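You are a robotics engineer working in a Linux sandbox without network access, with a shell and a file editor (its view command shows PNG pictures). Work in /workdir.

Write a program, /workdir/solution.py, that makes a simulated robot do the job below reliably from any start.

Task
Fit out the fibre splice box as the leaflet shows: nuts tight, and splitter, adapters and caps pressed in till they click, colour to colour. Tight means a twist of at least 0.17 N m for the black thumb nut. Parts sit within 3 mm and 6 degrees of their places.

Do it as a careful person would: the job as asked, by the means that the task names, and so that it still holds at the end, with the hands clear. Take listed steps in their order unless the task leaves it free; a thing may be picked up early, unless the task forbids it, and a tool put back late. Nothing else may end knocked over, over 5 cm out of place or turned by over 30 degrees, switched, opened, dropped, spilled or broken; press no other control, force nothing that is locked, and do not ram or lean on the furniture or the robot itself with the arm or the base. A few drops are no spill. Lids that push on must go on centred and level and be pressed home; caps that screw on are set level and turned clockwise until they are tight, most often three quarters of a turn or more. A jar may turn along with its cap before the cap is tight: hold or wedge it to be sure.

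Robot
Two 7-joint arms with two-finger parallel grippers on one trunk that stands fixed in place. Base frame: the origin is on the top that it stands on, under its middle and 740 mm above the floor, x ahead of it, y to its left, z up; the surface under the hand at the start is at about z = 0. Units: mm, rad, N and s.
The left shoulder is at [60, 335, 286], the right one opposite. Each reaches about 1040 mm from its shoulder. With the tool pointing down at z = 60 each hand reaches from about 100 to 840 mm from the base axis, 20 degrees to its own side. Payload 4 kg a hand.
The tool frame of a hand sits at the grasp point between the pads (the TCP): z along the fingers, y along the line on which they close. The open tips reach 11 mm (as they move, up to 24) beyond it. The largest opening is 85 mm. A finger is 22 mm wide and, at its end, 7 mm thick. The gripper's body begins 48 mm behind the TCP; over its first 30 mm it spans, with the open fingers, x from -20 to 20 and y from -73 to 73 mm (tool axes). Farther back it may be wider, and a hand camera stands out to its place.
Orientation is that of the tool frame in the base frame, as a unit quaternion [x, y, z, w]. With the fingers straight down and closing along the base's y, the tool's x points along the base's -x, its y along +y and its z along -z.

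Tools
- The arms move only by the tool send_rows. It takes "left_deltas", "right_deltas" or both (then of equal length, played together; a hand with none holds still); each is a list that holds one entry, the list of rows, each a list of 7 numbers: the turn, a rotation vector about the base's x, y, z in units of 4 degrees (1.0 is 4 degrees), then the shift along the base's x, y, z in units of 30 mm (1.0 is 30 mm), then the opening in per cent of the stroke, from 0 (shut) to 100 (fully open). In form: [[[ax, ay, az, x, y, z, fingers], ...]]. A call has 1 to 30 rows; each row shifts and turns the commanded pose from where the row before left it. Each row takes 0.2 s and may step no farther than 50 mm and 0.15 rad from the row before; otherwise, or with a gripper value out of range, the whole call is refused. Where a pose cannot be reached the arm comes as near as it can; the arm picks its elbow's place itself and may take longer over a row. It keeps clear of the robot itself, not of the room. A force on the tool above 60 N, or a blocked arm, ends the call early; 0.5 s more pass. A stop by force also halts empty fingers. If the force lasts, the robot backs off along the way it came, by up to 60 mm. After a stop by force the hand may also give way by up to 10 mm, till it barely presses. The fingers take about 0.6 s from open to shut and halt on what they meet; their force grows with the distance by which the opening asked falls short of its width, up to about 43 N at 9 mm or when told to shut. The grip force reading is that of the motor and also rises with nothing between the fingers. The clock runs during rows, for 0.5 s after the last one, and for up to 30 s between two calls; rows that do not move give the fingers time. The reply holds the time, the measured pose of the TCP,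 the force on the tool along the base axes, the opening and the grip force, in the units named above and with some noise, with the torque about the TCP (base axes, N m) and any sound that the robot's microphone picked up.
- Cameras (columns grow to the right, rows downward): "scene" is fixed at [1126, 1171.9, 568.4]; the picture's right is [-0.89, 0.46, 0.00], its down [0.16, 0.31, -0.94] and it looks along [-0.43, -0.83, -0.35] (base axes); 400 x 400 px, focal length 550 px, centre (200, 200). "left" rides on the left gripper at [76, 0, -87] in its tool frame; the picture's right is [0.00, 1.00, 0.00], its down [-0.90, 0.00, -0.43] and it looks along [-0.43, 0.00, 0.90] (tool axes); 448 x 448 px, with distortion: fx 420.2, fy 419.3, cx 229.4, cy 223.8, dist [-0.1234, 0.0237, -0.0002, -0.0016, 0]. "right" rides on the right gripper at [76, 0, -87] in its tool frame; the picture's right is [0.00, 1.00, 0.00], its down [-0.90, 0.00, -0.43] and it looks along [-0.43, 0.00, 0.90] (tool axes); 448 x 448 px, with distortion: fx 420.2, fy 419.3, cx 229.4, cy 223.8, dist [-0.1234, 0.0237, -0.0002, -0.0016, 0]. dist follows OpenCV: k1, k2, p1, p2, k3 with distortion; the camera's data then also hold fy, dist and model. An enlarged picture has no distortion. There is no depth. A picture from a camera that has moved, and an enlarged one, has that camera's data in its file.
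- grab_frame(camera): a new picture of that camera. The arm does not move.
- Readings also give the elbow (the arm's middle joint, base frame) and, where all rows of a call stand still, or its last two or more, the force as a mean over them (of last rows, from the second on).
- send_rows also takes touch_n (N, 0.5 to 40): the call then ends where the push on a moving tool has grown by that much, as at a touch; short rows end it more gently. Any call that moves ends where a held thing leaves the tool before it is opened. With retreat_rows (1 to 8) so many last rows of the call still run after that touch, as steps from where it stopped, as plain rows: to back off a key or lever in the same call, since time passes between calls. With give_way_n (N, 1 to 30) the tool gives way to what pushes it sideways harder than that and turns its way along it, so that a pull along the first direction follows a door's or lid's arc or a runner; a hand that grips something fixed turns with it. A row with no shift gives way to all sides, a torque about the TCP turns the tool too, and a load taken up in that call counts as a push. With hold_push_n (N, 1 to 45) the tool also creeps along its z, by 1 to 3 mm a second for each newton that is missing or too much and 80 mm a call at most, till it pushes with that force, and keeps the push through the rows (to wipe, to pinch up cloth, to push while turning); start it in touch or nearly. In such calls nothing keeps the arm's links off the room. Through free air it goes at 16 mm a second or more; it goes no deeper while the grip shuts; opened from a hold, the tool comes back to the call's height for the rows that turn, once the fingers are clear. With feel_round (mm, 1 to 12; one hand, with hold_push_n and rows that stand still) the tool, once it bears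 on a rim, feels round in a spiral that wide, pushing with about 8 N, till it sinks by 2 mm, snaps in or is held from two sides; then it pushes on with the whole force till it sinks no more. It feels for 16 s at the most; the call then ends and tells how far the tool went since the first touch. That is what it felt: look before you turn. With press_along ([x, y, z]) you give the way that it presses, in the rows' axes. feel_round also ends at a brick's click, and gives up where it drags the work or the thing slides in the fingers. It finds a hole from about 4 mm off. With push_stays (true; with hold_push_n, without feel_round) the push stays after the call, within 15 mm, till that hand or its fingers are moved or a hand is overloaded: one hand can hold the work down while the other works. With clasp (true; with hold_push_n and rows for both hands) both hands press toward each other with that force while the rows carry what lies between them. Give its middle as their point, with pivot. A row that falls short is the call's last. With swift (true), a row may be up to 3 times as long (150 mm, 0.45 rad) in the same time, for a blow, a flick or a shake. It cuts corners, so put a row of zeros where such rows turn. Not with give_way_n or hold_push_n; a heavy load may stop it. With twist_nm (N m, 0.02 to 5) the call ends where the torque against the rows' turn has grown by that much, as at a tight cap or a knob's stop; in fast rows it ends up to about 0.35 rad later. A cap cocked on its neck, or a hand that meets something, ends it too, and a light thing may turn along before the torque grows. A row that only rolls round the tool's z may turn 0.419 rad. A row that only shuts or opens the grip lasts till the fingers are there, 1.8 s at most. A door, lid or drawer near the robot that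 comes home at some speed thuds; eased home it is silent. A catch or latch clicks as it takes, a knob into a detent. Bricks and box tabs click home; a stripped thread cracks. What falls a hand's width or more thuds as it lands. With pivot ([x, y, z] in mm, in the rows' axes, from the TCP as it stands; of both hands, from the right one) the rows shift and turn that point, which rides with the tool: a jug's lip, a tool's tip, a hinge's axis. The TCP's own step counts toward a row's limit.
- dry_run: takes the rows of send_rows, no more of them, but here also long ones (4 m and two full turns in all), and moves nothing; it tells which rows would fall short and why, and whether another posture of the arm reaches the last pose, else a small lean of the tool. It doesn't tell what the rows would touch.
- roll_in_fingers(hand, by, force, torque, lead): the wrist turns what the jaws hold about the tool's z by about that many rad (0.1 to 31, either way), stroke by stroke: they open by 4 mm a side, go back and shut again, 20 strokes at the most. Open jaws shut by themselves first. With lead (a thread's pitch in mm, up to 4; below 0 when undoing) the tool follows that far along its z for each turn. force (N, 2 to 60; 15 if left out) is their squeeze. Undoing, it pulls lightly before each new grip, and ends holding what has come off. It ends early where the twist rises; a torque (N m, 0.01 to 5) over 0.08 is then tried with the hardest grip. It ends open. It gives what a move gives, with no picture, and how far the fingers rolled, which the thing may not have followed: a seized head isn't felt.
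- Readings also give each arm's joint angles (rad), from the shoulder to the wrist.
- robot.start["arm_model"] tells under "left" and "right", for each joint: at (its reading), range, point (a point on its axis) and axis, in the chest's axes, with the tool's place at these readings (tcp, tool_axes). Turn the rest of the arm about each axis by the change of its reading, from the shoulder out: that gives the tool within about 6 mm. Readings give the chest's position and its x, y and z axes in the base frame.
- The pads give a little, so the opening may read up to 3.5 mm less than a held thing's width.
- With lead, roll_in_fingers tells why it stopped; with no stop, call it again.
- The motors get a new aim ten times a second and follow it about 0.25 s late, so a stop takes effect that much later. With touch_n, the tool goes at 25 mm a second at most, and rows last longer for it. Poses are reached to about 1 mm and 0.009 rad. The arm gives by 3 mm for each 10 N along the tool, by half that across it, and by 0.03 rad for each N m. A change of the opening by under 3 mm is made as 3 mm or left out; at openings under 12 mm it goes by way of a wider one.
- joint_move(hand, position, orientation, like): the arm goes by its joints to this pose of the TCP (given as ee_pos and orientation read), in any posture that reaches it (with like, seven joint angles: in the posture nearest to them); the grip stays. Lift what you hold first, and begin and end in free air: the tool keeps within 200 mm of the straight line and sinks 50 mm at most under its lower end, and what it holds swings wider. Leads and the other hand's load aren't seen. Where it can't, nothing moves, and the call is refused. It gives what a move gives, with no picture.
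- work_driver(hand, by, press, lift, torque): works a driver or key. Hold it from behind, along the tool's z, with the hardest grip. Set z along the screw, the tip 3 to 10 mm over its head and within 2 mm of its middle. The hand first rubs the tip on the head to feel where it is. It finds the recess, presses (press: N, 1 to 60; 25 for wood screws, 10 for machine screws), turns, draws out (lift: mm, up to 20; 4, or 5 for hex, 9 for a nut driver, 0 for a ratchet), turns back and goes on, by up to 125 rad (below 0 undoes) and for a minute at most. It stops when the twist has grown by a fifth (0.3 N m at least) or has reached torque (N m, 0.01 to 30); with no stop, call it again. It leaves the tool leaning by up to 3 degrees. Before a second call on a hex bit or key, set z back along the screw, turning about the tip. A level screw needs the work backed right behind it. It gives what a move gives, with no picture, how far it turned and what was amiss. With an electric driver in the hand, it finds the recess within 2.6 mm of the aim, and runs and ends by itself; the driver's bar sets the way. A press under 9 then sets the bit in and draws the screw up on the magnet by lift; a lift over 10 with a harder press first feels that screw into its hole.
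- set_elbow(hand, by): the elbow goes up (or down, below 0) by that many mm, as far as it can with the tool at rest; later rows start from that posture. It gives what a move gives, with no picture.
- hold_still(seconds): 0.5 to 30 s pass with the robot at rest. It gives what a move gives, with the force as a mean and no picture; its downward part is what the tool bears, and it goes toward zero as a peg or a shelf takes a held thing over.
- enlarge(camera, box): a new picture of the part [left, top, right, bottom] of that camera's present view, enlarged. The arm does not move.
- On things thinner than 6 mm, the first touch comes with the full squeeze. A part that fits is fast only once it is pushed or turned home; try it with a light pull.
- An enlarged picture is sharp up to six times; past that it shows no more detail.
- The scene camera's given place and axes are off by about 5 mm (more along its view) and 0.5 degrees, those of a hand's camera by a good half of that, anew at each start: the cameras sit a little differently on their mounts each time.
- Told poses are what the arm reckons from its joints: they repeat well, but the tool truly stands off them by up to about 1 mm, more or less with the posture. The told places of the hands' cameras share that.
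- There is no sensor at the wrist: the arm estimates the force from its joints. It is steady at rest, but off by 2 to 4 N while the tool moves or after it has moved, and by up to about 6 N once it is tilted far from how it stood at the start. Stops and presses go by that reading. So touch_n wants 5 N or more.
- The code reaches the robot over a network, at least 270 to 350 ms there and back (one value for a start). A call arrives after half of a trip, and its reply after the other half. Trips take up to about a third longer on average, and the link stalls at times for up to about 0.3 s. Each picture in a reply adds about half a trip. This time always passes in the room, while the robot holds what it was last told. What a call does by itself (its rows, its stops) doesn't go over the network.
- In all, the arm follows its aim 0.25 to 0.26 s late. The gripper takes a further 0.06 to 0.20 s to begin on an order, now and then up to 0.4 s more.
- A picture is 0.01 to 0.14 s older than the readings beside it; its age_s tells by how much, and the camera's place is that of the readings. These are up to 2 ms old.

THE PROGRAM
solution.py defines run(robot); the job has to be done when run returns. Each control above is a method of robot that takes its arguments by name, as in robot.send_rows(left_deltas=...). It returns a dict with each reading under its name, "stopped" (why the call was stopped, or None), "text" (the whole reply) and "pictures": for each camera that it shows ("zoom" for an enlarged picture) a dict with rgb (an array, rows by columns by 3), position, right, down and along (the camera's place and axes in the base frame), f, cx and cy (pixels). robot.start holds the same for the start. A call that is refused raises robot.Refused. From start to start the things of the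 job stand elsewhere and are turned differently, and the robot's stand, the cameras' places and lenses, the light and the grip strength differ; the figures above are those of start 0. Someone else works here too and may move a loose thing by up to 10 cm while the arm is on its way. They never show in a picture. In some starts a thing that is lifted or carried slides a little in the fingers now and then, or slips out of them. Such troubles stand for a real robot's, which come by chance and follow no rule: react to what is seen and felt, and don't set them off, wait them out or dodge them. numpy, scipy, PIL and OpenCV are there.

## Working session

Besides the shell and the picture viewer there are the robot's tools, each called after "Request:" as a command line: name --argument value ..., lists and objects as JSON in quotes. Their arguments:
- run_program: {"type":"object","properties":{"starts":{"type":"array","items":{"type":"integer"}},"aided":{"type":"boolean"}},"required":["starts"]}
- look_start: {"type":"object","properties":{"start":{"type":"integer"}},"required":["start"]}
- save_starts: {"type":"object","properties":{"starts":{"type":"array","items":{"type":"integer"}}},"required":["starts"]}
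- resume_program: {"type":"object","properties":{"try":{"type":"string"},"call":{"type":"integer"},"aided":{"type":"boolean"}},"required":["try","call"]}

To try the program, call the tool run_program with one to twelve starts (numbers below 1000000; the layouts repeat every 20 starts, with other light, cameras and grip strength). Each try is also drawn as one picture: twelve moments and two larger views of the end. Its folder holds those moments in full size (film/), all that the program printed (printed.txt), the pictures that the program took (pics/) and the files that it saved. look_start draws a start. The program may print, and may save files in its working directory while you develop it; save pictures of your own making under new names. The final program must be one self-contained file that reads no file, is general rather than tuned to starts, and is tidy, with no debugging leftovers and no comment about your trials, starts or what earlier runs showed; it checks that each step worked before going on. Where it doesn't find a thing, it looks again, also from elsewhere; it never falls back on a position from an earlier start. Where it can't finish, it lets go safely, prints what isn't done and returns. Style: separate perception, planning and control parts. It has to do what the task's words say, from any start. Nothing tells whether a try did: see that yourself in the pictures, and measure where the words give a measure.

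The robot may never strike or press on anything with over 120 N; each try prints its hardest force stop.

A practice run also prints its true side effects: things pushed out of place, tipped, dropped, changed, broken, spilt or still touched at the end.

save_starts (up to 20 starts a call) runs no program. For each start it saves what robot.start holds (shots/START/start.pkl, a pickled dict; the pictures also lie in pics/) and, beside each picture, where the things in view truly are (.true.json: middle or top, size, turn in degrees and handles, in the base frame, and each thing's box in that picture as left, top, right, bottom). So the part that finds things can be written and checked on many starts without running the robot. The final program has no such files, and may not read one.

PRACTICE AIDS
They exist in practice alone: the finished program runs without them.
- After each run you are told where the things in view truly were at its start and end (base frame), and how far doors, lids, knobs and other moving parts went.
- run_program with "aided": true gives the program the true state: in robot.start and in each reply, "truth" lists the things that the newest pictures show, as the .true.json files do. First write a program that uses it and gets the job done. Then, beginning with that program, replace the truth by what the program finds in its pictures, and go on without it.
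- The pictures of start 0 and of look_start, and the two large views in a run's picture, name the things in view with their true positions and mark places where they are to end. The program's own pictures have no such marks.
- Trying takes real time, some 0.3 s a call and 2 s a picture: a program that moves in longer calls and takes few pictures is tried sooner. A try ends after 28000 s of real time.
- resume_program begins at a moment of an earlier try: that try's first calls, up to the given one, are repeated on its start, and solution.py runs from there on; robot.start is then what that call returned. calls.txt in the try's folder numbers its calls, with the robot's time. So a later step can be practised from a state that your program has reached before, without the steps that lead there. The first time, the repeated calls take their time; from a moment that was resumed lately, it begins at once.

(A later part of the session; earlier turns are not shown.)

```bash
cd /workdir; sed -n 1,340p src/20_perception.py
```

```text
# ======================================================================================
# Perception
# ======================================================================================

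LABELS = ("table", "white", "grey", "black", "blue", "green", "red", "yellow", "orange", "hidden")
TABLE, WHITE, GREY, BLACK, HIDDEN = (LABELS.index(name) for name in ("table", "white", "grey", "black", "hidden"))

# Hues as the logarithms of red over green and blue over green, counted from those of the table.
HUES = {"table": (0, 0), "grey": (-0.02, 0.15), "blue": (-0.45, 0.8), "green": (-0.85, -0.35), "red": (0.95, 0.1),
        "yellow": (0, -0.85), "orange": (0.42, -0.38)}

# How well each label of a pixel agrees with the colour of a solid.
AGREEMENT = {"white": {"white": 1, "grey": 0.6}, "black": {"black": 1, "grey": 0.5}, "grey": {"grey": 1, "black": 1, "table": 0.3},
             "metal": {"white": 1, "grey": 1, "black": 0.5, "table": 0.3}, "winding": {"yellow": 1, "orange": 1, "black": 0.8},
             "floor": {"grey": 1, "black": 1}, "splices": {"white": 1, "grey": 1, "black": 1, "table": 1},
             "orange": {"orange": 1, "red": 0.7}, "blue": {"blue": 1}, "green": {"green": 1}, "red": {"red": 1}, "yellow": {"yellow": 1}}


def label_weights(colour):
    return np.array([AGREEMENT[colour].get(label, 0) for label in LABELS])


@dataclass(eq=False)
class Camera:
    """What is learnt about a hand's camera while working: its mount, and how the table looks to it."""
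    correction: np.ndarray = field(default_factory=lambda: np.eye(4))
    table_hue: tuple = (0, 0)


class View:
    """An undistorted picture, with the camera's pose and the gripper that shows in it."""

    def __init__(self, picture, camera, gripper):
        axes = np.array([picture["right"], picture["down"], picture["along"]]).T
        self.told = frame(Rotation.from_matrix(axes).as_matrix(), picture["position"])
        self.focal, self.centre = picture["f"], np.array([picture["cx"], picture["cy"]]) - 0.5
        self.rgb = picture["rgb"].astype(np.float32)
        self.size = np.array(self.rgb.shape[1::-1])
        self.camera, self.gripper = camera, gripper

    @property
    def pose(self):
        return self.told @ self.camera.correction

    def project(self, points):
        local = apply(inverse(self.pose), points)
        return local[..., :2] / np.maximum(local[..., 2:], 1) * self.focal + self.centre

    def cast(self, pixels, height):
        """The points at this height that show at the pixels."""
        pose = self.pose
        rays = (pixels - self.centre) / self.focal @ pose[:3, :2].T + pose[:3, 2]
        return pose[:3, 3] + rays * (height - pose[2, 3]) / np.minimum(rays[..., 2:], -0.05)

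    def scale(self, point):
        """Pixels for each mm at a point."""
        return self.focal / max(apply(inverse(self.pose), point)[2], 1)

    def within(self, pixels, margin=0):
        return np.all((pixels >= margin) & (pixels <= self.size - 1 - margin), axis=-1)

    def paint(self, canvas, corners, value, origin=(0, 0), zoom=1):
        """Fills the outline of a convex piece on a canvas that starts at the pixel `origin`."""
        pixels = np.clip((self.project(corners) - origin) * zoom, -2e4, 2e4)
        cv2.fillConvexPoly(canvas, cv2.convexHull((pixels * 16).round().astype(np.int32)), value, shift=4)

    def cover(self, things):
        """The pixels that these things take up."""
        canvas, pose = np.zeros(self.rgb.shape[:2], np.uint8), self.pose
        for thing in things:
            for solid in thing.shape.solids:
                corners = apply(thing.pose, solid.corners)
                if ((corners - pose[:3, 3]) @ pose[:3, 2]).min() > 20:
                    self.paint(canvas, corners, 1)
        return canvas

    def sample(self, image, points, outside=0):
        pixels = self.project(points)
        column, row = np.moveaxis(np.clip(pixels.round(), 0, self.size - 1).astype(int), -1, 0)
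        return np.where(self.within(pixels), image[row, column], outside)

    @cached_property
    def tones(self):
        """Brightness and hue of each pixel."""
        red, green, blue = np.moveaxis(np.log(cv2.GaussianBlur(self.rgb, (0, 0), 0.8) + 12), -1, 0)
        return (red + green + blue) / 3, np.dstack([red - green, blue - green])

    @property
    def labels(self):
        return self._labels(tuple(self.camera.table_hue))

    @lru_cache(maxsize=32)
    def _labels(self, table_hue):
        brightness, hue = self.tones
        gaps = [np.linalg.norm(hue - np.add(table_hue, offset).astype(np.float32), axis=2) for offset in HUES.values()]
        labels = np.array([LABELS.index(name) for name in HUES], np.uint8)[np.argmin(gaps, axis=0)]
        bare = brightness[gaps[0] < 0.05]
        brightness = brightness - (np.median(bare) if bare.size > 2000 else np.percentile(brightness, 90))
        plain = (labels == GREY) | (labels == TABLE)
        labels[(labels == GREY) & (brightness > -0.05)] = WHITE
        labels[plain & (brightness < -0.65)] = BLACK
        labels[self.cover([self.gripper]) > 0] = HIDDEN
        return labels


# ---- Fitting a shape to the edges in pictures ----

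def in_sight(eye, points, covers):
    """Which of the points can be seen from `eye` past these things."""
    shown = np.ones(len(points), bool)
    for cover in covers:
        local = inverse(cover.pose)
        for solid in cover.shape.solids:
            if solid.depth(apply(local, [eye]))[0] > 0:
                shown[shown] = np.isinf(solid.entries(apply(local, eye), apply(local, points[shown])))
    return shown


def outline(view, thing, others=()):
    """The points, tangents and contrasts of the thing's edges that the view shows."""
    parts = [(apply(thing.pose, mark.points), mark.tangents @ thing.pose[:3, :3].T, np.full(len(mark.points), mark.contrast))
             for mark in thing.shape.marks]
    for solid in thing.shape.solids if thing.shape.traced else ():
        corners = apply(thing.pose, solid.corners)
        pixels = view.project(corners)
        ring = cv2.convexHull(pixels.astype(np.float32), returnPoints=False)[:, 0]
        lengths = np.linalg.norm(pixels[np.roll(ring, -1)] - pixels[ring], axis=1)
        reached = np.r_[0, np.cumsum(lengths)]
        stops = np.linspace(0, reached[-1], int(np.clip(reached[-1] / 5, 12, 120)), endpoint=False)
        side = np.searchsorted(reached, stops, side="right") - 1
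        starts, steps = corners[ring[side]], corners[np.roll(ring, -1)[side]] - corners[ring[side]]
        parts.append((starts + steps * ((stops - reached[side]) / lengths[side])[:, None], unit(steps), np.zeros(len(stops))))
    points, tangents, contrasts = (np.concatenate(column) for column in zip(*parts))
    shown = view.within(view.project(points), 4) & in_sight(view.pose[:3, 3], points, (thing, view.gripper, *others))
    return points[shown], tangents[shown], contrasts[shown]


def match_edges(view, thing, others, reach):
    """Looks across the thing's outline for edges, up to `reach` mm away.

    Gives the outline's points, the pixels that each gains for each mm that it moves, and the
    distance in pixels to its edge, which is NaN where there is none."""
    points, tangents, contrasts = outline(view, thing, others)
    if len(points) < 3:
        return np.zeros((0, 3)), np.zeros((0, 3)), np.zeros(0)
    pixels = view.project(points)
    along = unit(view.project(points + 0.1 * tangents) - pixels)
    across = along[:, ::-1] * (1, -1)
    gains = np.stack([((view.project(points + 0.1 * axis) - pixels) * across).sum(axis=1) / 0.1 for axis in np.eye(3)], axis=1)
    reach = max(2, round(reach * view.scale(points.mean(axis=0))))
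    steps = np.arange(-reach - 1.5, reach + 1.6, 0.5)
    profile = 0
    for aside in (-1.5, 0, 1.5):
        grid = ((pixels + aside * along)[:, None] + steps[:, None] * across[:, None]).astype(np.float32)
        profile += cv2.remap(view.rgb, grid, None, cv2.INTER_CUBIC, borderMode=cv2.BORDER_REPLICATE) / 3
    change, steps = profile[:, 4:] - profile[:, :-4], steps[2:-2]
    strength = np.linalg.norm(change, axis=2) * (change.sum(axis=2) * contrasts[:, None] >= 0)
    peaks = (strength[:, 1:-1] >= strength[:, 2:]) & (strength[:, 1:-1] > strength[:, :-2])
    merit = np.sqrt(strength[:, 1:-1]) * peaks * np.exp(-0.5 * (steps[1:-1] / reach) ** 2)
    best, rows = merit.argmax(axis=1) + 1, np.arange(len(points))
    before, peak, after = (strength[rows, best + k] for k in (-1, 0, 1))
    offsets = steps[best] + np.clip(0.25 * (before - after) / np.minimum(before - 2 * peak + after, -1e-6), -0.5, 0.5)
    return points, gains, np.where((peak > 12) & peaks.any(axis=1), offsets, np.nan)


def slack(shifts, turns):
    """How far a pose may be off along and about three axes, from mm and degrees."""
    return np.r_[shifts, np.radians(turns)]


ON_TABLE = slack((10, 10, 0.3), (0.15, 0.15, 20))


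def fit(views, thing, allowed, axes=np.eye(3), others=(), reaches=(3, 2, 1.2, 0.7, 0.4)):
    """Moves the thing on to the edges in the views, as `allowed` along and about the given axes.

    Gives the moved thing and the share of its outline that has an edge under it."""
    pivot, state = frame(axes, thing.pose[:3, 3]), np.zeros(6)
    local, support = inverse(pivot) @ thing.pose, 0.0
    for reach in reaches:
        matches = [match_edges(view, thing, others, reach) for view in views]
        points, gains, offsets = (np.concatenate(column) for column in zip(*matches))
        found = ~np.isnan(offsets)
        if found.sum() < 8:
            return thing, 0.0
        gains, offsets = gains[found] @ axes, offsets[found]
        levers = np.c_[gains, np.cross((points[found] - thing.pose[:3, 3]) @ axes, gains)]
        scale = np.median(np.linalg.norm(gains, axis=1))
        spread, trust = max(0.4, 0.35 * reach * scale), min(1, 40 / len(offsets))
        step = np.zeros(6)
        for _ in range(6):
            weights = trust / (spread ** 2 + (offsets - levers @ step) ** 2) ** 2 * spread ** 2
            step = np.linalg.solve((levers.T * weights) @ levers + np.diag(allowed ** -2),
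                                   (levers.T * weights) @ offsets - state / allowed ** 2)
        state += step
        thing = thing.at(pivot @ twist(state) @ local)
        support = np.sum(np.abs(offsets - levers @ step) < max(0.8, 0.25 * scale)) / len(found)
    return thing, float(support)


def sweep(view, thing, extents, step, axes=np.eye(3), others=(), keep=1):
    """Tries the thing over a grid of moves along and about the axes, and gives those with most edges under them."""
    points, tangents, contrasts = outline(view, thing, others)
    if len(points) < 8:
        return [thing]
    pivot = frame(axes, thing.pose[:3, 3])
    steps = np.r_[[step] * 3, [step / thing.shape.radius] * 3]
    moves = np.array(list(itertools.product(*[np.arange(-round(a / b), round(a / b) + 1) * b for a, b in zip(extents, steps)])))
    poses = np.array([pivot @ twist(move) @ inverse(pivot) for move in moves])
    some = np.s_[::max(1, len(points) // 200)]
    pixels, ahead = (view.project(np.einsum("kij,nj->kni", poses[:, :3, :3], p[some]) + poses[:, None, :3, 3])
                     for p in (points, points + 0.1 * tangents))
    blur = max(1.0, 0.3 * step * view.scale(points.mean(axis=0)))
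    image, across = cv2.GaussianBlur(view.rgb, (0, 0), blur), 1.5 * blur * unit(ahead - pixels)[..., ::-1] * (1, -1)
    outer, inner = (cv2.remap(image, (pixels + side * across).astype(np.float32), None, cv2.INTER_LINEAR,
                              borderMode=cv2.BORDER_REPLICATE) for side in (1, -1))
    strength = np.linalg.norm(outer - inner, axis=2) * ((outer - inner).sum(axis=2) * contrasts[some] >= 0)
    merit, found = np.sqrt(strength).mean(axis=1), []
    for _ in range(keep):
        best = merit.argmax()
        found.append(thing.at(poses[best] @ thing.pose))
        merit[np.abs((moves - moves[best]) / steps).max(axis=1) < 1.5] = 0
    return found


# ---- Finding the box, and learning the cameras from it ----

def blobs(mask, least):
    """The middle, area and number of each patch in a mask, and the picture of these numbers."""
    count, numbers, stats, middles = cv2.connectedComponentsWithStats(mask.astype(np.uint8))
    return [(middles[k], stats[k, cv2.CC_STAT_AREA], k) for k in range(1, count) if stats[k, cv2.CC_STAT_AREA] >= least], numbers


def find_box(views, contents=()):
    """Finds the box by the coloured rings of its panel, or gives None. `contents` are in the box's frame."""
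    best, best_support = None, 0.45
    for view in views:
        rings = []
        for colour, port in PORTS.items():
            for middle, area, _ in blobs(view.labels == LABELS.index(colour), 60)[0]:
                point = view.cast(middle, PANEL_TOP)
                if 350 < area / view.scale(point) ** 2 < 1600:
                    rings.append((np.array(port), point[:2]))
        tried = []
        for (port_a, ring_a), (port_b, ring_b) in itertools.combinations(rings, 2):
            apart = np.linalg.norm(port_b - port_a)
            if apart == 0 or abs(np.linalg.norm(ring_b - ring_a) - apart) > 3 + 0.06 * apart:
                continue
            yaw = heading(ring_b - ring_a) - heading(port_b - port_a)
            pose = shift(*(ring_a + ring_b) / 2, 0) @ turn("z", yaw) @ shift(*-(port_a + port_b) / 2, 0)
            if any(distance(pose, other) < 4 for other in tried):
                continue
            tried.append(pose)
            others = [item.at(pose @ item.pose) for item in contents]
            box = sweep(view, Thing(BOX, pose), slack((8, 8, 0), (0, 0, 4)), 2, others=others)[0]
            box, support = fit([view], box, slack((10, 10, 5), (0.4, 0.4, 5)), others=others)
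            if support > best_support:
                best, best_support = box, support
    return best and best.at(levelled(best.pose))


def levelled(pose):
    return shift(*pose[:2, 3], 0) @ turn("z", heading(pose[:3, 0]))


def table_hue(views):
    """The commonest hue in front of the robot, which is that of the table."""
    points = np.array([(x, y, 0) for x in range(300, 700, 10) for y in range(-400, 400, 10)])
    hues = np.concatenate([np.stack([view.sample(view.tones[1][..., k], points, np.nan) for k in (0, 1)], axis=1) for view in views])
    hues = hues[~np.isnan(hues[:, 0])]
    commonest = hues[cKDTree(hues).query_ball_point(hues, 0.04, return_length=True).argmax()]
    return tuple(np.median(hues[np.linalg.norm(hues - commonest, axis=1) < 0.1], axis=0))


def learn_mount(camera, views, box):
    """Sets the camera's mount from several views of the box; gives the box, or None."""
    seen = [fit([view], sweep(view, box, slack((18, 18, 8), (0, 0, 0)), 2)[0], slack((10, 10, 10), (1, 1, 2))) for view in views]
    seen = [(view, inverse(thing.pose) @ view.pose) for view, (thing, support) in zip(views, seen) if support > 0.5]
    if len(seen) < 2:
        return None
    wrist = shift(0, 40, 100)

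    def box_pose(values):
        return box.pose @ twist([values[6], values[7], 0, 0, 0, values[8]])

    def errors(values):
        gaps = [untwist(inverse(view.told @ twist(values[:6]) @ wrist) @ box_pose(values) @ in_box @ wrist) for view, in_box in seen]
        return np.r_[np.ravel(gaps / slack([0.5] * 3, [0.12] * 3)), values[:6] / slack([4] * 3, [0.3] * 3)]

    values = least_squares(errors, np.zeros(9), x_scale="jac").x
    camera.correction = twist(values[:6])
    return box.at(box_pose(values))


# ---- Finding the fixtures on a map of the table ----

class TableMap:
    """The labels of many views, laid out on the table's plane."""
    STEP = 3
    XS, YS = np.arange(-51, 950, STEP), np.arange(-700, 700, STEP)

    def __init__(self, views):
        points = np.stack([*np.meshgrid(self.XS, self.YS), np.zeros((len(self.YS), len(self.XS)))], axis=-1)
        labels = np.array([view.sample(view.labels, points, HIDDEN) for view in views])
        seen = np.maximum((labels != HIDDEN).sum(axis=0), 1)
        self.bare = (labels == TABLE).sum(axis=0) / seen >= 0.3
        patches, numbers = blobs(cv2.morphologyEx(self.bare.astype(np.uint8), cv2.MORPH_OPEN, np.ones((3, 3))), 1)
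        largest = numbers == max(patches, key=lambda patch: patch[1])[2]
        self.top = cv2.morphologyEx(largest.astype(np.uint8), cv2.MORPH_CLOSE, np.ones((31, 31)))
        self.plain = np.isin(labels, (WHITE, GREY)).sum(axis=0) / seen * ~self.bare

    def cells(self, points):
        column = np.clip((points[..., 0] - self.XS[0]) / self.STEP, 0, len(self.XS) - 1).round().astype(int)
        row = np.clip((points[..., 1] - self.YS[0]) / self.STEP, 0, len(self.YS) - 1).round().astype(int)
        return row, column

    def bears(self, thing):
        """Whether the thing is over the table, with enough bare table around it to be lying there."""
        under, beside = (self.cells(circle(radius, *thing.pose[:3, 3]).points) for radius in (7, thing.shape.radius + 6))
        return thing.pose[0, 3] > self.XS[0] and self.top[under].any() and self.bare[beside].mean() > 0.2

    def without(self, thing, image):
        image = image.astype(np.float32)
        row, column = self.cells(apply(thing.pose, thing.shape.corners))
        cv2.fillConvexPoly(image, cv2.convexHull(np.c_[column, row].astype(np.int32)), 0)
        return image

    def search(self, patches, yaws):
        """The pose at which the patches (image, xs, ys) are best filled, and the least filled one's share."""
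        best = (-1, None)
        half = int(max(math.hypot(max(np.abs(xs)), max(np.abs(ys))) for _, xs, ys in patches) / self.STEP) + 1
        grid = np.stack([*np.meshgrid(*[np.arange(-half, half + 1) * self.STEP] * 2), np.zeros((2 * half + 1,) * 2)], axis=-1)
        for yaw in yaws:
            x, y, _ = np.moveaxis(apply(turn("z", -yaw), grid), -1, 0)
            score = 1
            for image, xs, ys in patches:
                kernel = ((x >= xs[0]) & (x <= xs[1]) & (y >= ys[0]) & (y <= ys[1])).astype(np.float32)
                score = score * (0.1 + cv2.filter2D(image, -1, kernel / kernel.sum(), borderType=cv2.BORDER_CONSTANT))
            row, column = np.unravel_index(score.argmax(), score.shape)
```

```bash
cd /workdir; sed -n 340,665p src/20_perception.py
```

```text
            row, column = np.unravel_index(score.argmax(), score.shape)
            if score[row, column] > best[0]:
                best = (score[row, column], shift(self.XS[column], self.YS[row], 0) @ turn("z", yaw))
        return best[1], best[0] ** (1 / len(patches)) - 0.1


def find_board(table, box):
    """The leaflet's board: a long plain patch with bare table in front of it and at its ends."""
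    plain, bare = table.without(box, table.plain), table.bare.astype(np.float32)
    patches = [(plain, (-25, 0), (-210, -100)), (plain, (-25, 0), (-100, 100)), (plain, (-25, 0), (100, 210)),
               (bare, (0, 12), (-210, 0)), (bare, (0, 12), (0, 210)), (bare, (-10, 10), (212, 232)), (bare, (-10, 10), (-232, -212))]
    pose, share = table.search(patches, np.arange(-90, 90, 3))
    pose, share = table.search(patches, heading(pose[:3, 0]) + np.arange(-2, 2.1, 0.5))
    return Thing(BOARD, pose) if share > 0.45 else None


def find_rack(table, views, box, board):
    plain, bare = table.without(box, table.plain), table.bare.astype(np.float32)
    plain = table.without(board, plain) if board else plain
    patches = [(plain, xs, span(16)) for xs in ((-122, -75), (-75, 75), (75, 122))]
    patches += [(bare, span(110), (19, 28)), (bare, span(110), (-28, -19))]
    pose, share = table.search(patches, np.arange(0, 180, 3))
    return fit(views, Thing(RACK, pose), ON_TABLE, reaches=(5, 3, 2, 1))[0] if share > 0.5 else None


# ---- Finding the loose parts ----

def likeness(view, thing, patch=None, hidden=None):
    """How well the picture's colours agree with the thing, from 0 to 1.

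    Pixels of the mask `patch` that the thing leaves uncovered count against it."""
    pixels = view.project(apply(thing.pose, thing.shape.corners))
    side = 1.5 * np.ptp(pixels, axis=0).max()
    low, zoom = (pixels.min(axis=0) + pixels.max(axis=0) - side) / 2, 96 / side
    columns, rows = (low[:, None] + np.arange(96) / zoom).round().astype(int)
    window = np.ix_(np.clip(rows, 0, view.size[1] - 1), np.clip(columns, 0, view.size[0] - 1))
    labels = view.labels[window]
    shown = (labels != HIDDEN) & (window[0] == rows[:, None]) & (window[1] == columns)
    if hidden is not None:
        shown &= hidden[window] == 0
    canvas, eye = np.zeros(labels.shape, np.uint8), apply(inverse(thing.pose), view.pose[:3, 3])
    solids = sorted(thing.shape.solids, key=lambda solid: -solid.depth(eye[None])[0])
    up = thing.pose[2, :3]
    up = up if thing.shape.round else up * (np.abs(up) == np.abs(up).max())
    for number, solid in enumerate(solids, 1):
        corners = apply(thing.pose, solid.corners)
        if solid.colour == "metal":     # its flanks mirror whatever is around them
            view.paint(canvas, corners, 255, low, zoom)
            heights = solid.corners @ up
            corners = corners[heights >= heights.max() - 0.15 * np.ptp(heights)]
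        view.paint(canvas, corners, number, low, zoom)
    shown &= canvas != 255
    canvas[canvas == 255] = 0
    weights = np.array([np.zeros(len(LABELS))] + [label_weights(solid.colour) for solid in solids])
    counted = (canvas > 0) if patch is None else (canvas > 0) | patch[window]
    return float(weights[canvas, labels][shown].sum() / max((counted & shown).sum(), 0.75 * (canvas > 0).sum(), 1))


def resting(shape, rest):
    """The shape's pose when it lies that way on the table, over the origin."""
    return raised(rest, -lowest(Thing(shape, rest)))


def yaws_of(shape, rest, step):
    return (0,) if shape.round and abs(rest[2, 2]) > 0.9 else range(0, 360, step)


def plausibility(thing):
    """One for a part that lies as it usually does, and less for any other."""
    return 1 if thing.shape.rests[0][2, :3] @ thing.pose[2, :3] > 0.97 else 0.88


def key_mask(view, shape):
    """The pixels whose colour gives the shape away."""
    names = {SPLITTER: ("white", "grey", "orange"), COVER: ("white", "grey"),
             DRUM: ("black", "yellow", "orange")}.get(shape, (shape.solids[0].colour,))
    return np.isin(view.labels, [LABELS.index(name) for name in names])


def find_parts(view, shape, known):
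    """Whatever might be this shape in the view, away from the known things, each with its merit."""
    hidden = cv2.dilate(view.cover(known), np.ones((3, 3)))
    patches, numbers = blobs(key_mask(view, shape) & (hidden == 0), 25)
    sides = np.sort(np.ptp(shape.corners if shape.solids[0].colour == "black" else shape.solids[0].corners, axis=0))
    found = []
    for _, _, number in patches:
        patch = numbers == number
        hull = cv2.convexHull(cv2.findNonZero(patch.astype(np.uint8)))[:, 0]
        area = cv2.contourArea(hull) / view.scale(view.cast(hull.mean(axis=0), 10)) ** 2
        if not 0.4 * sides[0] * sides[1] < area < 2 * sides[1] * sides[2]:
            continue
        for rest in shape.rests:
            lying, yaws = resting(shape, rest), yaws_of(shape, rest, 6 if shape.radius > 50 else 15)
            moments = cv2.moments(view.cast(hull, 1.2 * lying[2, 3])[:, :2].astype(np.float32))
            x, y = moments["m10"] / moments["m00"], moments["m01"] / moments["m00"]
            guesses = [Thing(shape, shift(x, y, 0) @ turn("z", yaw) @ lying) for yaw in yaws]
            guess = max(guesses, key=lambda thing: likeness(view, thing, patch, hidden))
            if likeness(view, guess, patch, hidden) < 0.35:
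                continue
            reach = min(8, 0.25 * shape.radius)
            guess = sweep(view, guess, (reach, reach, 0, 0, 0, (len(yaws) > 1) * reach / shape.radius), reach / 4, others=known)[0]
            thing, support = fit([view], guess, ON_TABLE, others=known, reaches=(2, 1.2, 0.7, 0.4))
            found.append((likeness(view, thing, patch, hidden) * (0.6 + 0.4 * support) * plausibility(thing), thing))
    return found


def take_stock(views, table, wanted, known, mistakes=()):
    """Finds the wanted shapes lying on the table, apart from known mistakes; a shape that is wanted twice is listed twice."""
    sightings = [(merit, thing, view) for view in views for shape in dict.fromkeys(wanted) for merit, thing in find_parts(view, shape, known)
                 if table.bears(thing) and all(wrong.shape is not shape or distance(wrong.pose, thing.pose) > 15 for wrong in mistakes)]
    sightings.sort(key=lambda sighting: sighting[0])
    hidden = {view: view.cover([*known, view.gripper]) for view in views}
    rated = []
    for merit, thing, _ in sightings:
        agreeing = {view: other_merit for other_merit, other, view in sightings
                    if other.shape is thing.shape and distance(other.pose, thing.pose) < 14 and abs(other.pose[2, 3] - thing.pose[2, 3]) < 0.7}
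        corners = apply(thing.pose, thing.shape.corners)
        clear = [view for view in views if not view.sample(hidden[view], corners, 1).any()] or list(agreeing)
        rated.append((sum(agreeing.get(view, 0) for view in clear) / (len(clear) + 0.2) + 0.05 * merit, thing, list(agreeing)))
    stock, wanted = [], list(wanted)
    for merit, thing, seen_in in sorted(rated, key=lambda entry: -entry[0]):
        if merit > 0.3 and thing.shape in wanted and all(distance(thing.pose, other.pose) > 15 for other in stock):
            stock.append(fit(seen_in, thing, ON_TABLE, others=known, reaches=(3, 2, 1.5))[0])
            wanted.remove(thing.shape)
    return stock


def top_evidence(view, thing, others):
    """Above zero if the side that is taken for the thing's top looks like it, and below zero if it does not."""
    shape, top = thing.shape, thing.shape.corners[:, 2].max()
    facing = unit(view.pose[:3, 3] - apply(thing.pose, (0, 0, top))) @ thing.pose[:3, 2]
    labels = np.where(view.cover(others), HIDDEN, view.labels)
    if shape.hollow:
        brightness = np.where(labels == HIDDEN, np.nan, view.tones[0])
        rim, inside = (view.sample(brightness, apply(thing.pose, circle(shape.hollow + k, 0, 0, top).points), np.nan) for k in (1.4, -1.8))
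        scores = (0.15 + inside - rim)[~np.isnan(inside - rim)]
    else:
        colour, points = shape.face
        labels = view.sample(labels, apply(thing.pose, points), HIDDEN)
        scores = label_weights(colour)[labels[labels != HIDDEN]] - 0.2
    return facing * scores.mean() if facing > 0.08 and len(scores) > 15 else 0


def face_up(views, thing, others=()):
    """The thing itself, or the thing turned over if the views show its top on the other side."""
    over = thing.at(thing.pose @ UPSIDE_DOWN)
    if thing.shape.face or thing.shape.hollow:
        return max((thing, over), key=lambda option: sum(top_evidence(view, option, others) for view in views))
    return over if thing.shape.reversible and over.pose[2, 2] > 0.4 else thing


def look_alikes(thing):
    """The thing in its pose, and in those that are easily mistaken for it."""
    moves = {"adapter": [UPSIDE_DOWN], "grommet": [UPSIDE_DOWN], "splitter": [shift(4, 0, 0), shift(-4, 0, 0)]}
    return [thing] + [thing.at(thing.pose @ move) for move in moves.get(thing.shape.kind, [])]


def best_match(views, shape, place, known):
    """How well the shape matches what close views show lying on the table at a place, and how it lies there."""
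    masks = [key_mask(view, shape) & (view.cover(known) == 0) for view in views]

    def rated(guess):
        thing, support = fit(views, guess, slack((10, 10, 0.7), (0.3, 0.3, 20)), others=known, reaches=(2, 1.2, 0.7, 0.4, 0.25))
        agreement = np.mean([likeness(view, thing, mask) for view, mask in zip(views, masks)])
        return agreement * (0.5 + 0.5 * support) * plausibility(thing), support, thing

    sightings = [pair for view in views for pair in find_parts(view, shape, known)
                 if np.linalg.norm(pair[1].pose[:2, 3] - place[:2]) < 12 + 0.4 * shape.radius]
    found = [rated(guess) for _, sighting in sorted(sightings, key=itemgetter(0))[-4:] for guess in look_alikes(face_up(views, sighting))]
    if not found:
        return 0, None
    _, support, thing = max(found, key=itemgetter(0))
    if support < 0.62:      # the colours may have told the wrong turn
        found += [rated(Thing(shape, levelled(thing.pose) @ turn("z", yaw) @ resting(shape, rest)))
                  for rest in shape.rests for yaw in yaws_of(shape, rest, 15)]
    merit, _, thing = max(found, key=itemgetter(0))
    return merit, face_up(views, thing)


TWINS = {NUT: GROMMET, GROMMET: NUT}    # these look much the same from afar


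def recognise(views, expected, known):
    """The expected part, or its twin, as close views show it lying on the table; None if it is not there."""
    merit, thing = best_match(views, expected.shape, expected.pose[:3, 3], known)
    if merit < 0.7 and expected.shape in TWINS:
        twin_merit, twin = best_match(views, TWINS[expected.shape], expected.pose[:3, 3], known)
        if twin_merit > max(merit, 0.5) + 0.15:
            return twin
    return thing if merit > 0.45 else None


# ---- Finding a part that has fallen, in whatever pose ----

def expected_colours(view, known):
    """For each colour of the known things, the pixels in which it should show."""
    nearest, colours = np.full(view.labels.shape, math.inf), np.full(view.labels.shape, "", object)
    for thing in known:
        local = inverse(thing.pose)
        for solid in thing.shape.solids:
            rows, columns = np.nonzero(view.cover([Thing(Shape("", [solid]), thing.pose)]))
            entries = solid.entries(apply(local, view.pose[:3, 3]), apply(local, view.cast(np.c_[columns, rows], 0)))
            front = entries < nearest[rows, columns] + 1e-4
            nearest[rows[front], columns[front]], colours[rows[front], columns[front]] = entries[front], solid.colour
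    return {colour: colours == colour for colour in AGREEMENT}


class Leftover(View):
    """A view in which the known things are blanked out, so that only what lies on them or among them is left.

    The box's floor is bluish, in light and in shade, which tells it from the black and the metal parts."""
    labels = None

    def __init__(self, view, known):
        labels, expected = view.labels.copy(), expected_colours(view, known)
        (brightness, hue), scale = view.tones, view.scale(view.cast(view.size / 2, 0))
        warmth = cv2.GaussianBlur(hue[..., 0] - hue[..., 1], (0, 0), max(1, 0.5 * scale))
        floor = expected.pop("floor") & np.isin(labels, (TABLE, WHITE, GREY, BLACK))
        if floor.sum() > 300:
            bare = floor & (warmth <= np.percentile(warmth[floor], 70))
            bright, warm = (tone - np.median(tone[bare]) for tone in (brightness, warmth))
            labels[floor] = np.select([warm + 0.06 * bright > 0.08, warm - 0.025 * bright > 0.04], [WHITE, BLACK], TABLE)[floor]
            labels[expected["white"] & (labels == BLACK) & (bright > -0.1)] = HIDDEN
        margin = np.ones((2 * math.ceil(0.5 * scale) + 1,) * 2)
        for colour, area in expected.items():
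            labels[(cv2.dilate(area.astype(np.uint8), margin) > 0) & (label_weights(colour)[view.labels] > 0)] = HIDDEN
        vars(self).update(vars(view), labels=labels)


def likely_places(views, masks, shape, place, reach):
    """Up to three points about a place at which all the masks show a patch of the shape's size."""
    steps = np.arange(-reach, reach + 1, 4)
    points = np.stack(np.meshgrid(place[0] + steps, place[1] + steps, np.arange(6, 90, 4)), axis=-1).reshape(-1, 3)
    votes, size = 0, 0.4 * min(shape.radius, 50)
    for view, mask in zip(views, masks):
        middle, surround = (cv2.GaussianBlur(mask.astype(np.float32), (0, 0), k * size * view.scale(place)) for k in (1, 3))
        votes = votes + view.sample(middle - surround, points) / len(views)
    for _ in range(3):
        if votes.max() > 0.06:
            best = points[votes.argmax()]
            votes[np.linalg.norm(points[:, :2] - best[:2], axis=1) < 1.5 * shape.radius] = 0
            yield best


def nudged(thing, step):
    pivot = shift(*thing.pose[:3, 3])
    return thing.at(pivot @ twist(step) @ inverse(pivot) @ thing.pose)


def climb(merit, thing, allowed, rounds):
    """Betters a thing's pose by drawing poses about it, each round more like the best ones of the round before."""
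    draw, mean, spread = np.random.default_rng(0).multivariate_normal, np.zeros(6), np.eye(6)
    for _ in range(rounds):
        best = np.array(sorted(draw(mean, spread, 30), key=lambda step: -merit(nudged(thing, step * allowed)))[:6])
        mean, spread = best.mean(axis=0), 0.5 * spread + 0.5 * (best - mean).T @ (best - mean) / len(best)
    return nudged(thing, mean * allowed)


def find_fallen(views, shape, known, place, reach, guesses):
    """The part within reach of a place or about one of the guesses, from views that look at it from different sides."""
    views, room = [Leftover(view, known) for view in views], Room(known)
    masks, size = [key_mask(view, shape) for view in views], 0.2 * shape.radius

    def agreement(thing):
        return np.mean([likeness(view, thing, mask) for view, mask in zip(views, masks)])

    def fitted(thing, tilt):
        thing, support = fit(views, thing, slack([3] * 3, (tilt, tilt, 20)), others=known, reaches=(3, 2, 1.2, 0.6))
        misfit = np.clip(abs(min(room.clearance(thing), lowest(thing))) - 1.5, 0, 6) + max(0, -3 - lowest(thing))
        return (agreement(thing) + support) / 2 - 0.02 * misfit + 0.03 * (tilt < 1), thing, tilt

    guesses = list(guesses)
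    for point, rest in itertools.product(likely_places(views, masks, shape, place, reach), shape.rests):
        turned = [Thing(shape, shift(*point) @ turn("z", yaw) @ rest) for yaw in yaws_of(shape, rest, 15)]
        guesses.append(climb(agreement, max(turned, key=agreement), slack([size] * 3, (0, 0, 10)), 4))
    found = []
    for guess in sorted(guesses, key=agreement)[-4:]:
        leaning = climb(agreement, guess, slack([0.7 * size] * 3, (20, 20, 10)), 12)
        found += [fitted(option, tilt) for thing, tilt in ((guess, 0.3), (leaning, 10)) for option in look_alikes(face_up(views, thing))]
    found = sorted(found, key=itemgetter(0))[-4:]
    for step in np.random.default_rng(0).normal(size=(12, 6)):
        found = [max((merit, thing, tilt), fitted(nudged(thing, step * slack([0.3 * size] * 3, (tilt, tilt, 5))), tilt), key=itemgetter(0))
                 for merit, thing, tilt in found]
    merit, thing, _ = max(found, key=itemgetter(0), default=(0, None, 0))
    return face_up(views, thing) if merit > 0.42 else None


def reconsider(views, lying, expected, others, reach):
    """Looks for a part in any pose, if it was not found `lying` on the table or may be leaning on something."""
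    views = [*expected.seen_in, *views]
    if len(views) < 2 or (lying and (lying.shape is not expected.shape or Room(others).clearance(lying) > 3)):
        return lying
    fallen = find_fallen(views, expected.shape, others, expected.pose[:3, 3], reach, [lying or expected])
    if fallen is None or (lying and not has_slid(lying, fallen, 3)):
        return lying
    return replace(fallen, seen_in=tuple(views[:3]))


# ---- Checking a part in the fingers or on its seat ----

def fit_held(view, thing, tool):
    """The held part as the hand's own camera shows it, or None. Only a large part's depth can be told from one view."""
    axes, matt = tool[:3, :3], thing.shape.solids[0].colour != "metal"
    skew = 1 if thing.shape.radius > 25 else 0.15   # the pads set a small part square

    def fitted(guess):
        return fit([view], guess, slack((1.5, 1, 0.4), (0.4, 2, skew)), axes, reaches=(1, 0.7, 0.4, 0.25))

    slides = [(0, 0), (3, 0), (-3, 0), (6, 0), (-6, 0)] + [(0, 4.5)] * (thing.shape.radius > 50)
    guesses = [thing.at(shift(*axes[:, ::2] @ slide) @ thing.pose) for slide in slides]
    fits = [fitted(sweep(view, guess, slack((1.5, 2.5, 0), (0, 0, 1.5 * skew)), 0.5, axes)[0]) for guess in guesses]
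    found, support = max(fits, key=lambda pair: pair[1] + matt * likeness(view, pair[0]) - 0.03 * distance(pair[0].pose, thing.pose))
    if thing.shape.kind == "adapter" and support < 0.07 + fitted(found.at(found.pose @ UPSIDE_DOWN))[1]:
        return None     # its two ends cannot be told apart
    return face_up([view], found) if support > 0.35 else None


def has_slid(before, after, tolerance):
    """Whether a part has moved by more than so many mm, or tipped by twice as many degrees."""
    tilt = angle_between(before.pose[:3, 2], after.pose[:3, 2])
    return distance(before.pose, after.pose) > tolerance or min(tilt, 180 - tilt) > 2 * tolerance


def is_on_seat(view, seated, others):
    thing, support = fit([view], seated, slack((0.7, 0.7, 1), (0.5, 0.5, 1)), others=others, reaches=(2, 1.2, 0.7, 0.4))
    return support > 0.4 and likeness(view, thing) > 0.62 and distance(thing.pose, seated.pose) < 2.5
```

```bash
cd /workdir; diff -r src dev/src_030 && echo same; grep -n 'DRAG' runs/03[0]*/log.txt | cut -c1-230; n=$(grep -n 'DRAG' runs/030_start239/log.txt | head -1 | cut -d: -f1); sed -n "$n,+22p" runs/030_start239/log.txt | cut -c1-200
```

```text
same
runs/030_start226/log.txt:1545:## DRAG blue cap (451.7,-22.8,16.0 y86.2 z[ 1.   -0.07  0.01]) box [ -5. -14.  16.] ('left', '(452.2,-22.9,50.3 y-165.0 z[ 0.  0. -1.])', array([-10.,  -6.,   0.]))
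runs/030_start226/log.txt:1591:## DRAG blue cap (449.4,-22.6,16.1 y85.5 z[ 1.   -0.08 -0.01]) box [ -6. -13.  16.] ('left', '(448.9,-22.5,50.4 y-165.0 z[ 0.  0. -1.])', array([-10.,  -6.,   0.]))
runs/030_start226/log.txt:1626:## DRAG blue cap (447.2,-23.7,16.5 y88.1 z[ 1.   -0.03 -0.01]) box [ -7. -11.  17.] ('left', '(446.1,-23.7,50.9 y-165.0 z[ 0.  0. -1.])', array([-12.,  -3.,   0.]))
runs/030_start226/log.txt:1659:## DRAG blue cap (444.5,-24.1,16.4 y90.9 z[ 1.    0.01 -0.01]) box [-9. -8. 16.] ('left', '(442.7,-24.2,50.8 y-165.0 z[ 0.  0. -1.])', array([ 8., -8.,  0.]))
runs/030_start228/log.txt:1282:## DRAG green cap (503.5,12.2,16.4 y-92.1 z[-1.    0.04 -0.01]) box [ 52. -33.  16.] ('left', '(504.6,12.1,50.7 y-90.0 z[ 0.  0. -1.])', array([ 0., 12.,  0.]))
runs/030_start238/log.txt:1222:## DRAG red adapter (494.6,103.5,11.9 y-17.9 z[-0.31 -0.95 -0.  ]) box [187.  10.  12.] ('left', '(494.8,104.0,48.0 y-165.0 z[ 0.  0. -1.])', array([12.,  0.,  0.]))
runs/030_start239/log.txt:1510:## DRAG red cap (392.6,-68.4,16.1 y-154.3 z[-0.43  0.9  -0.01]) box [ 0. 14. 16.] ('left', '(395.3,-77.1,50.4 y-75.0 z[-0.  0. -1.])', array([ -0., -22.,   0.]))
runs/030_start239/log.txt:1543:## DRAG red cap (391.8,-70.3,16.1 y-156.6 z[-0.4   0.92 -0.01]) box [-2. 13. 16.] ('left', '(392.3,-71.3,50.4 y-45.0 z[-0.  0. -1.])', array([  6., -21.,   0.]))
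runs/030_start239/log.txt:1574:## DRAG red cap (392.3,-71.3,15.5 y-155.8 z[-0.41  0.91  0.  ]) box [-2. 12. 16.] ('left', '(392.3,-71.3,49.8 y-45.0 z[-0.  0. -1.])', array([  6., -21.,   0.]))
runs/030_start239/log.txt:1629:## DRAG red cap (392.2,-70.7,16.1 y-155.5 z[ 0.41 -0.91 -0.04]) box [-2. 13. 16.] ('left', '(394.9,-74.5,50.7 y-60.0 z[-0.  0. -1.])', array([  6., -21.,   0.]))
## DRAG red cap (392.6,-68.4,16.1 y-154.3 z[-0.43  0.9  -0.01]) box [ 0. 14. 16.] ('left', '(395.3,-77.1,50.4 y-75.0 z[-0.  0. -1.])', array([ -0., -22.,   0.]))
1294 2523s r 13  [470.1, -479.3, 320.7] F [-2.4, 1.2, -0.6] gap 85.3 0.1
      err [0.1 0.7 0.7] [ 0.2 -0.1  0.3] elbow [ 174. -388.  687.] sag 1 lean 0 link 393
1296 2527s l 16  [395.5, -77.5, 134.6] F [-1.5, 2.6, 1.4] gap 85.3 0.1
      err [ 0.2 -0.4 -0.8] [ 0.3  0.  -0. ] elbow [310. 185. 592.] sag 20 lean 0 link 129
1297 2529s l 1  [395.6, -77.2, 134.9] F [-1.5, 2.7, 1.3] gap 0.0 23.7
      err [ 0.2  0.1 -0.1] [ 0.2  0.  -0. ] elbow [310. 185. 592.] sag 20 lean 0 link 129
1298 2531s l 4  [395.4, -77.3, 69.6] F [-0.9, 0.8, 0.3] gap 0.0 24.0
      err [ 0.1 -0.2 -0.8] [-0. -0. -0.] elbow [328. 166. 566.] sag 20 lean 0 link 119
1299 2534s l 11 {'touch_n': 6} [396.0, -77.2, 51.6] F [0.0, -0.5, 3.1] gap 0.0 24.4 stopped in row 9 (left hand): the force on the tool changed by as much as was asked; the commanded pose now lies on 
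      err [ 0.7 -0.1  6.2] [-0. -0. -0.] elbow [332. 160. 558.] sag 19 lean 0 link 116
1300 2536s l 10 {'touch_n': 20} [396.5, -99.8, 50.0] F [0.1, 0.9, 2.0] gap 0.0 23.8
      err [ 1.2 -0.7  0.9] [-0.2 -0.  -0. ] elbow [332. 144. 548.] sag 19 lean 0 link 112
1301 2538s l 4  [395.4, -98.9, 55.0] F [0.2, 0.9, 0.5] gap 0.0 24.2
      err [ 0.1  0.2 -0.1] [-0. -0. -0.] elbow [331. 146. 551.] sag 19 lean 0 link 113
## Trying again: the red cap could not be taken hold of where it lay.
1303 2540s l 4  [396.0, -99.1, 125.2] F [1.4, 1.4, -0.4] gap 0.0 24.0
      err [ 0.7 -0.1  0.2] [-0.2 -0.  -0. ] elbow [312. 167. 581.] sag 19 lean 0 link 124
1306 2545s l 16  [469.5, 480.7, 319.3] F [1.0, 1.0, 1.1] gap 0.0 23.8
      err [-0.5  0.7 -0.7] [ 0.1 -0.1 -0.3] elbow [163. 430. 681.] sag 7 lean 0 link 165
1308 2549s r 13  [420.6, -77.5, 240.2] F [-2.2, 1.3, -0.7] gap 85.3 0.1
      err [-0.2  1.2  0.2] [-0.2 -0.2  0.2] elbow [ 154. -192.  672.] sag 8 lean 0 link 391
1311 2554s r 13  [407.7, -42.7, 240.2] F [-2.3, 0.6, 0.1] gap 85.3 0.1
```

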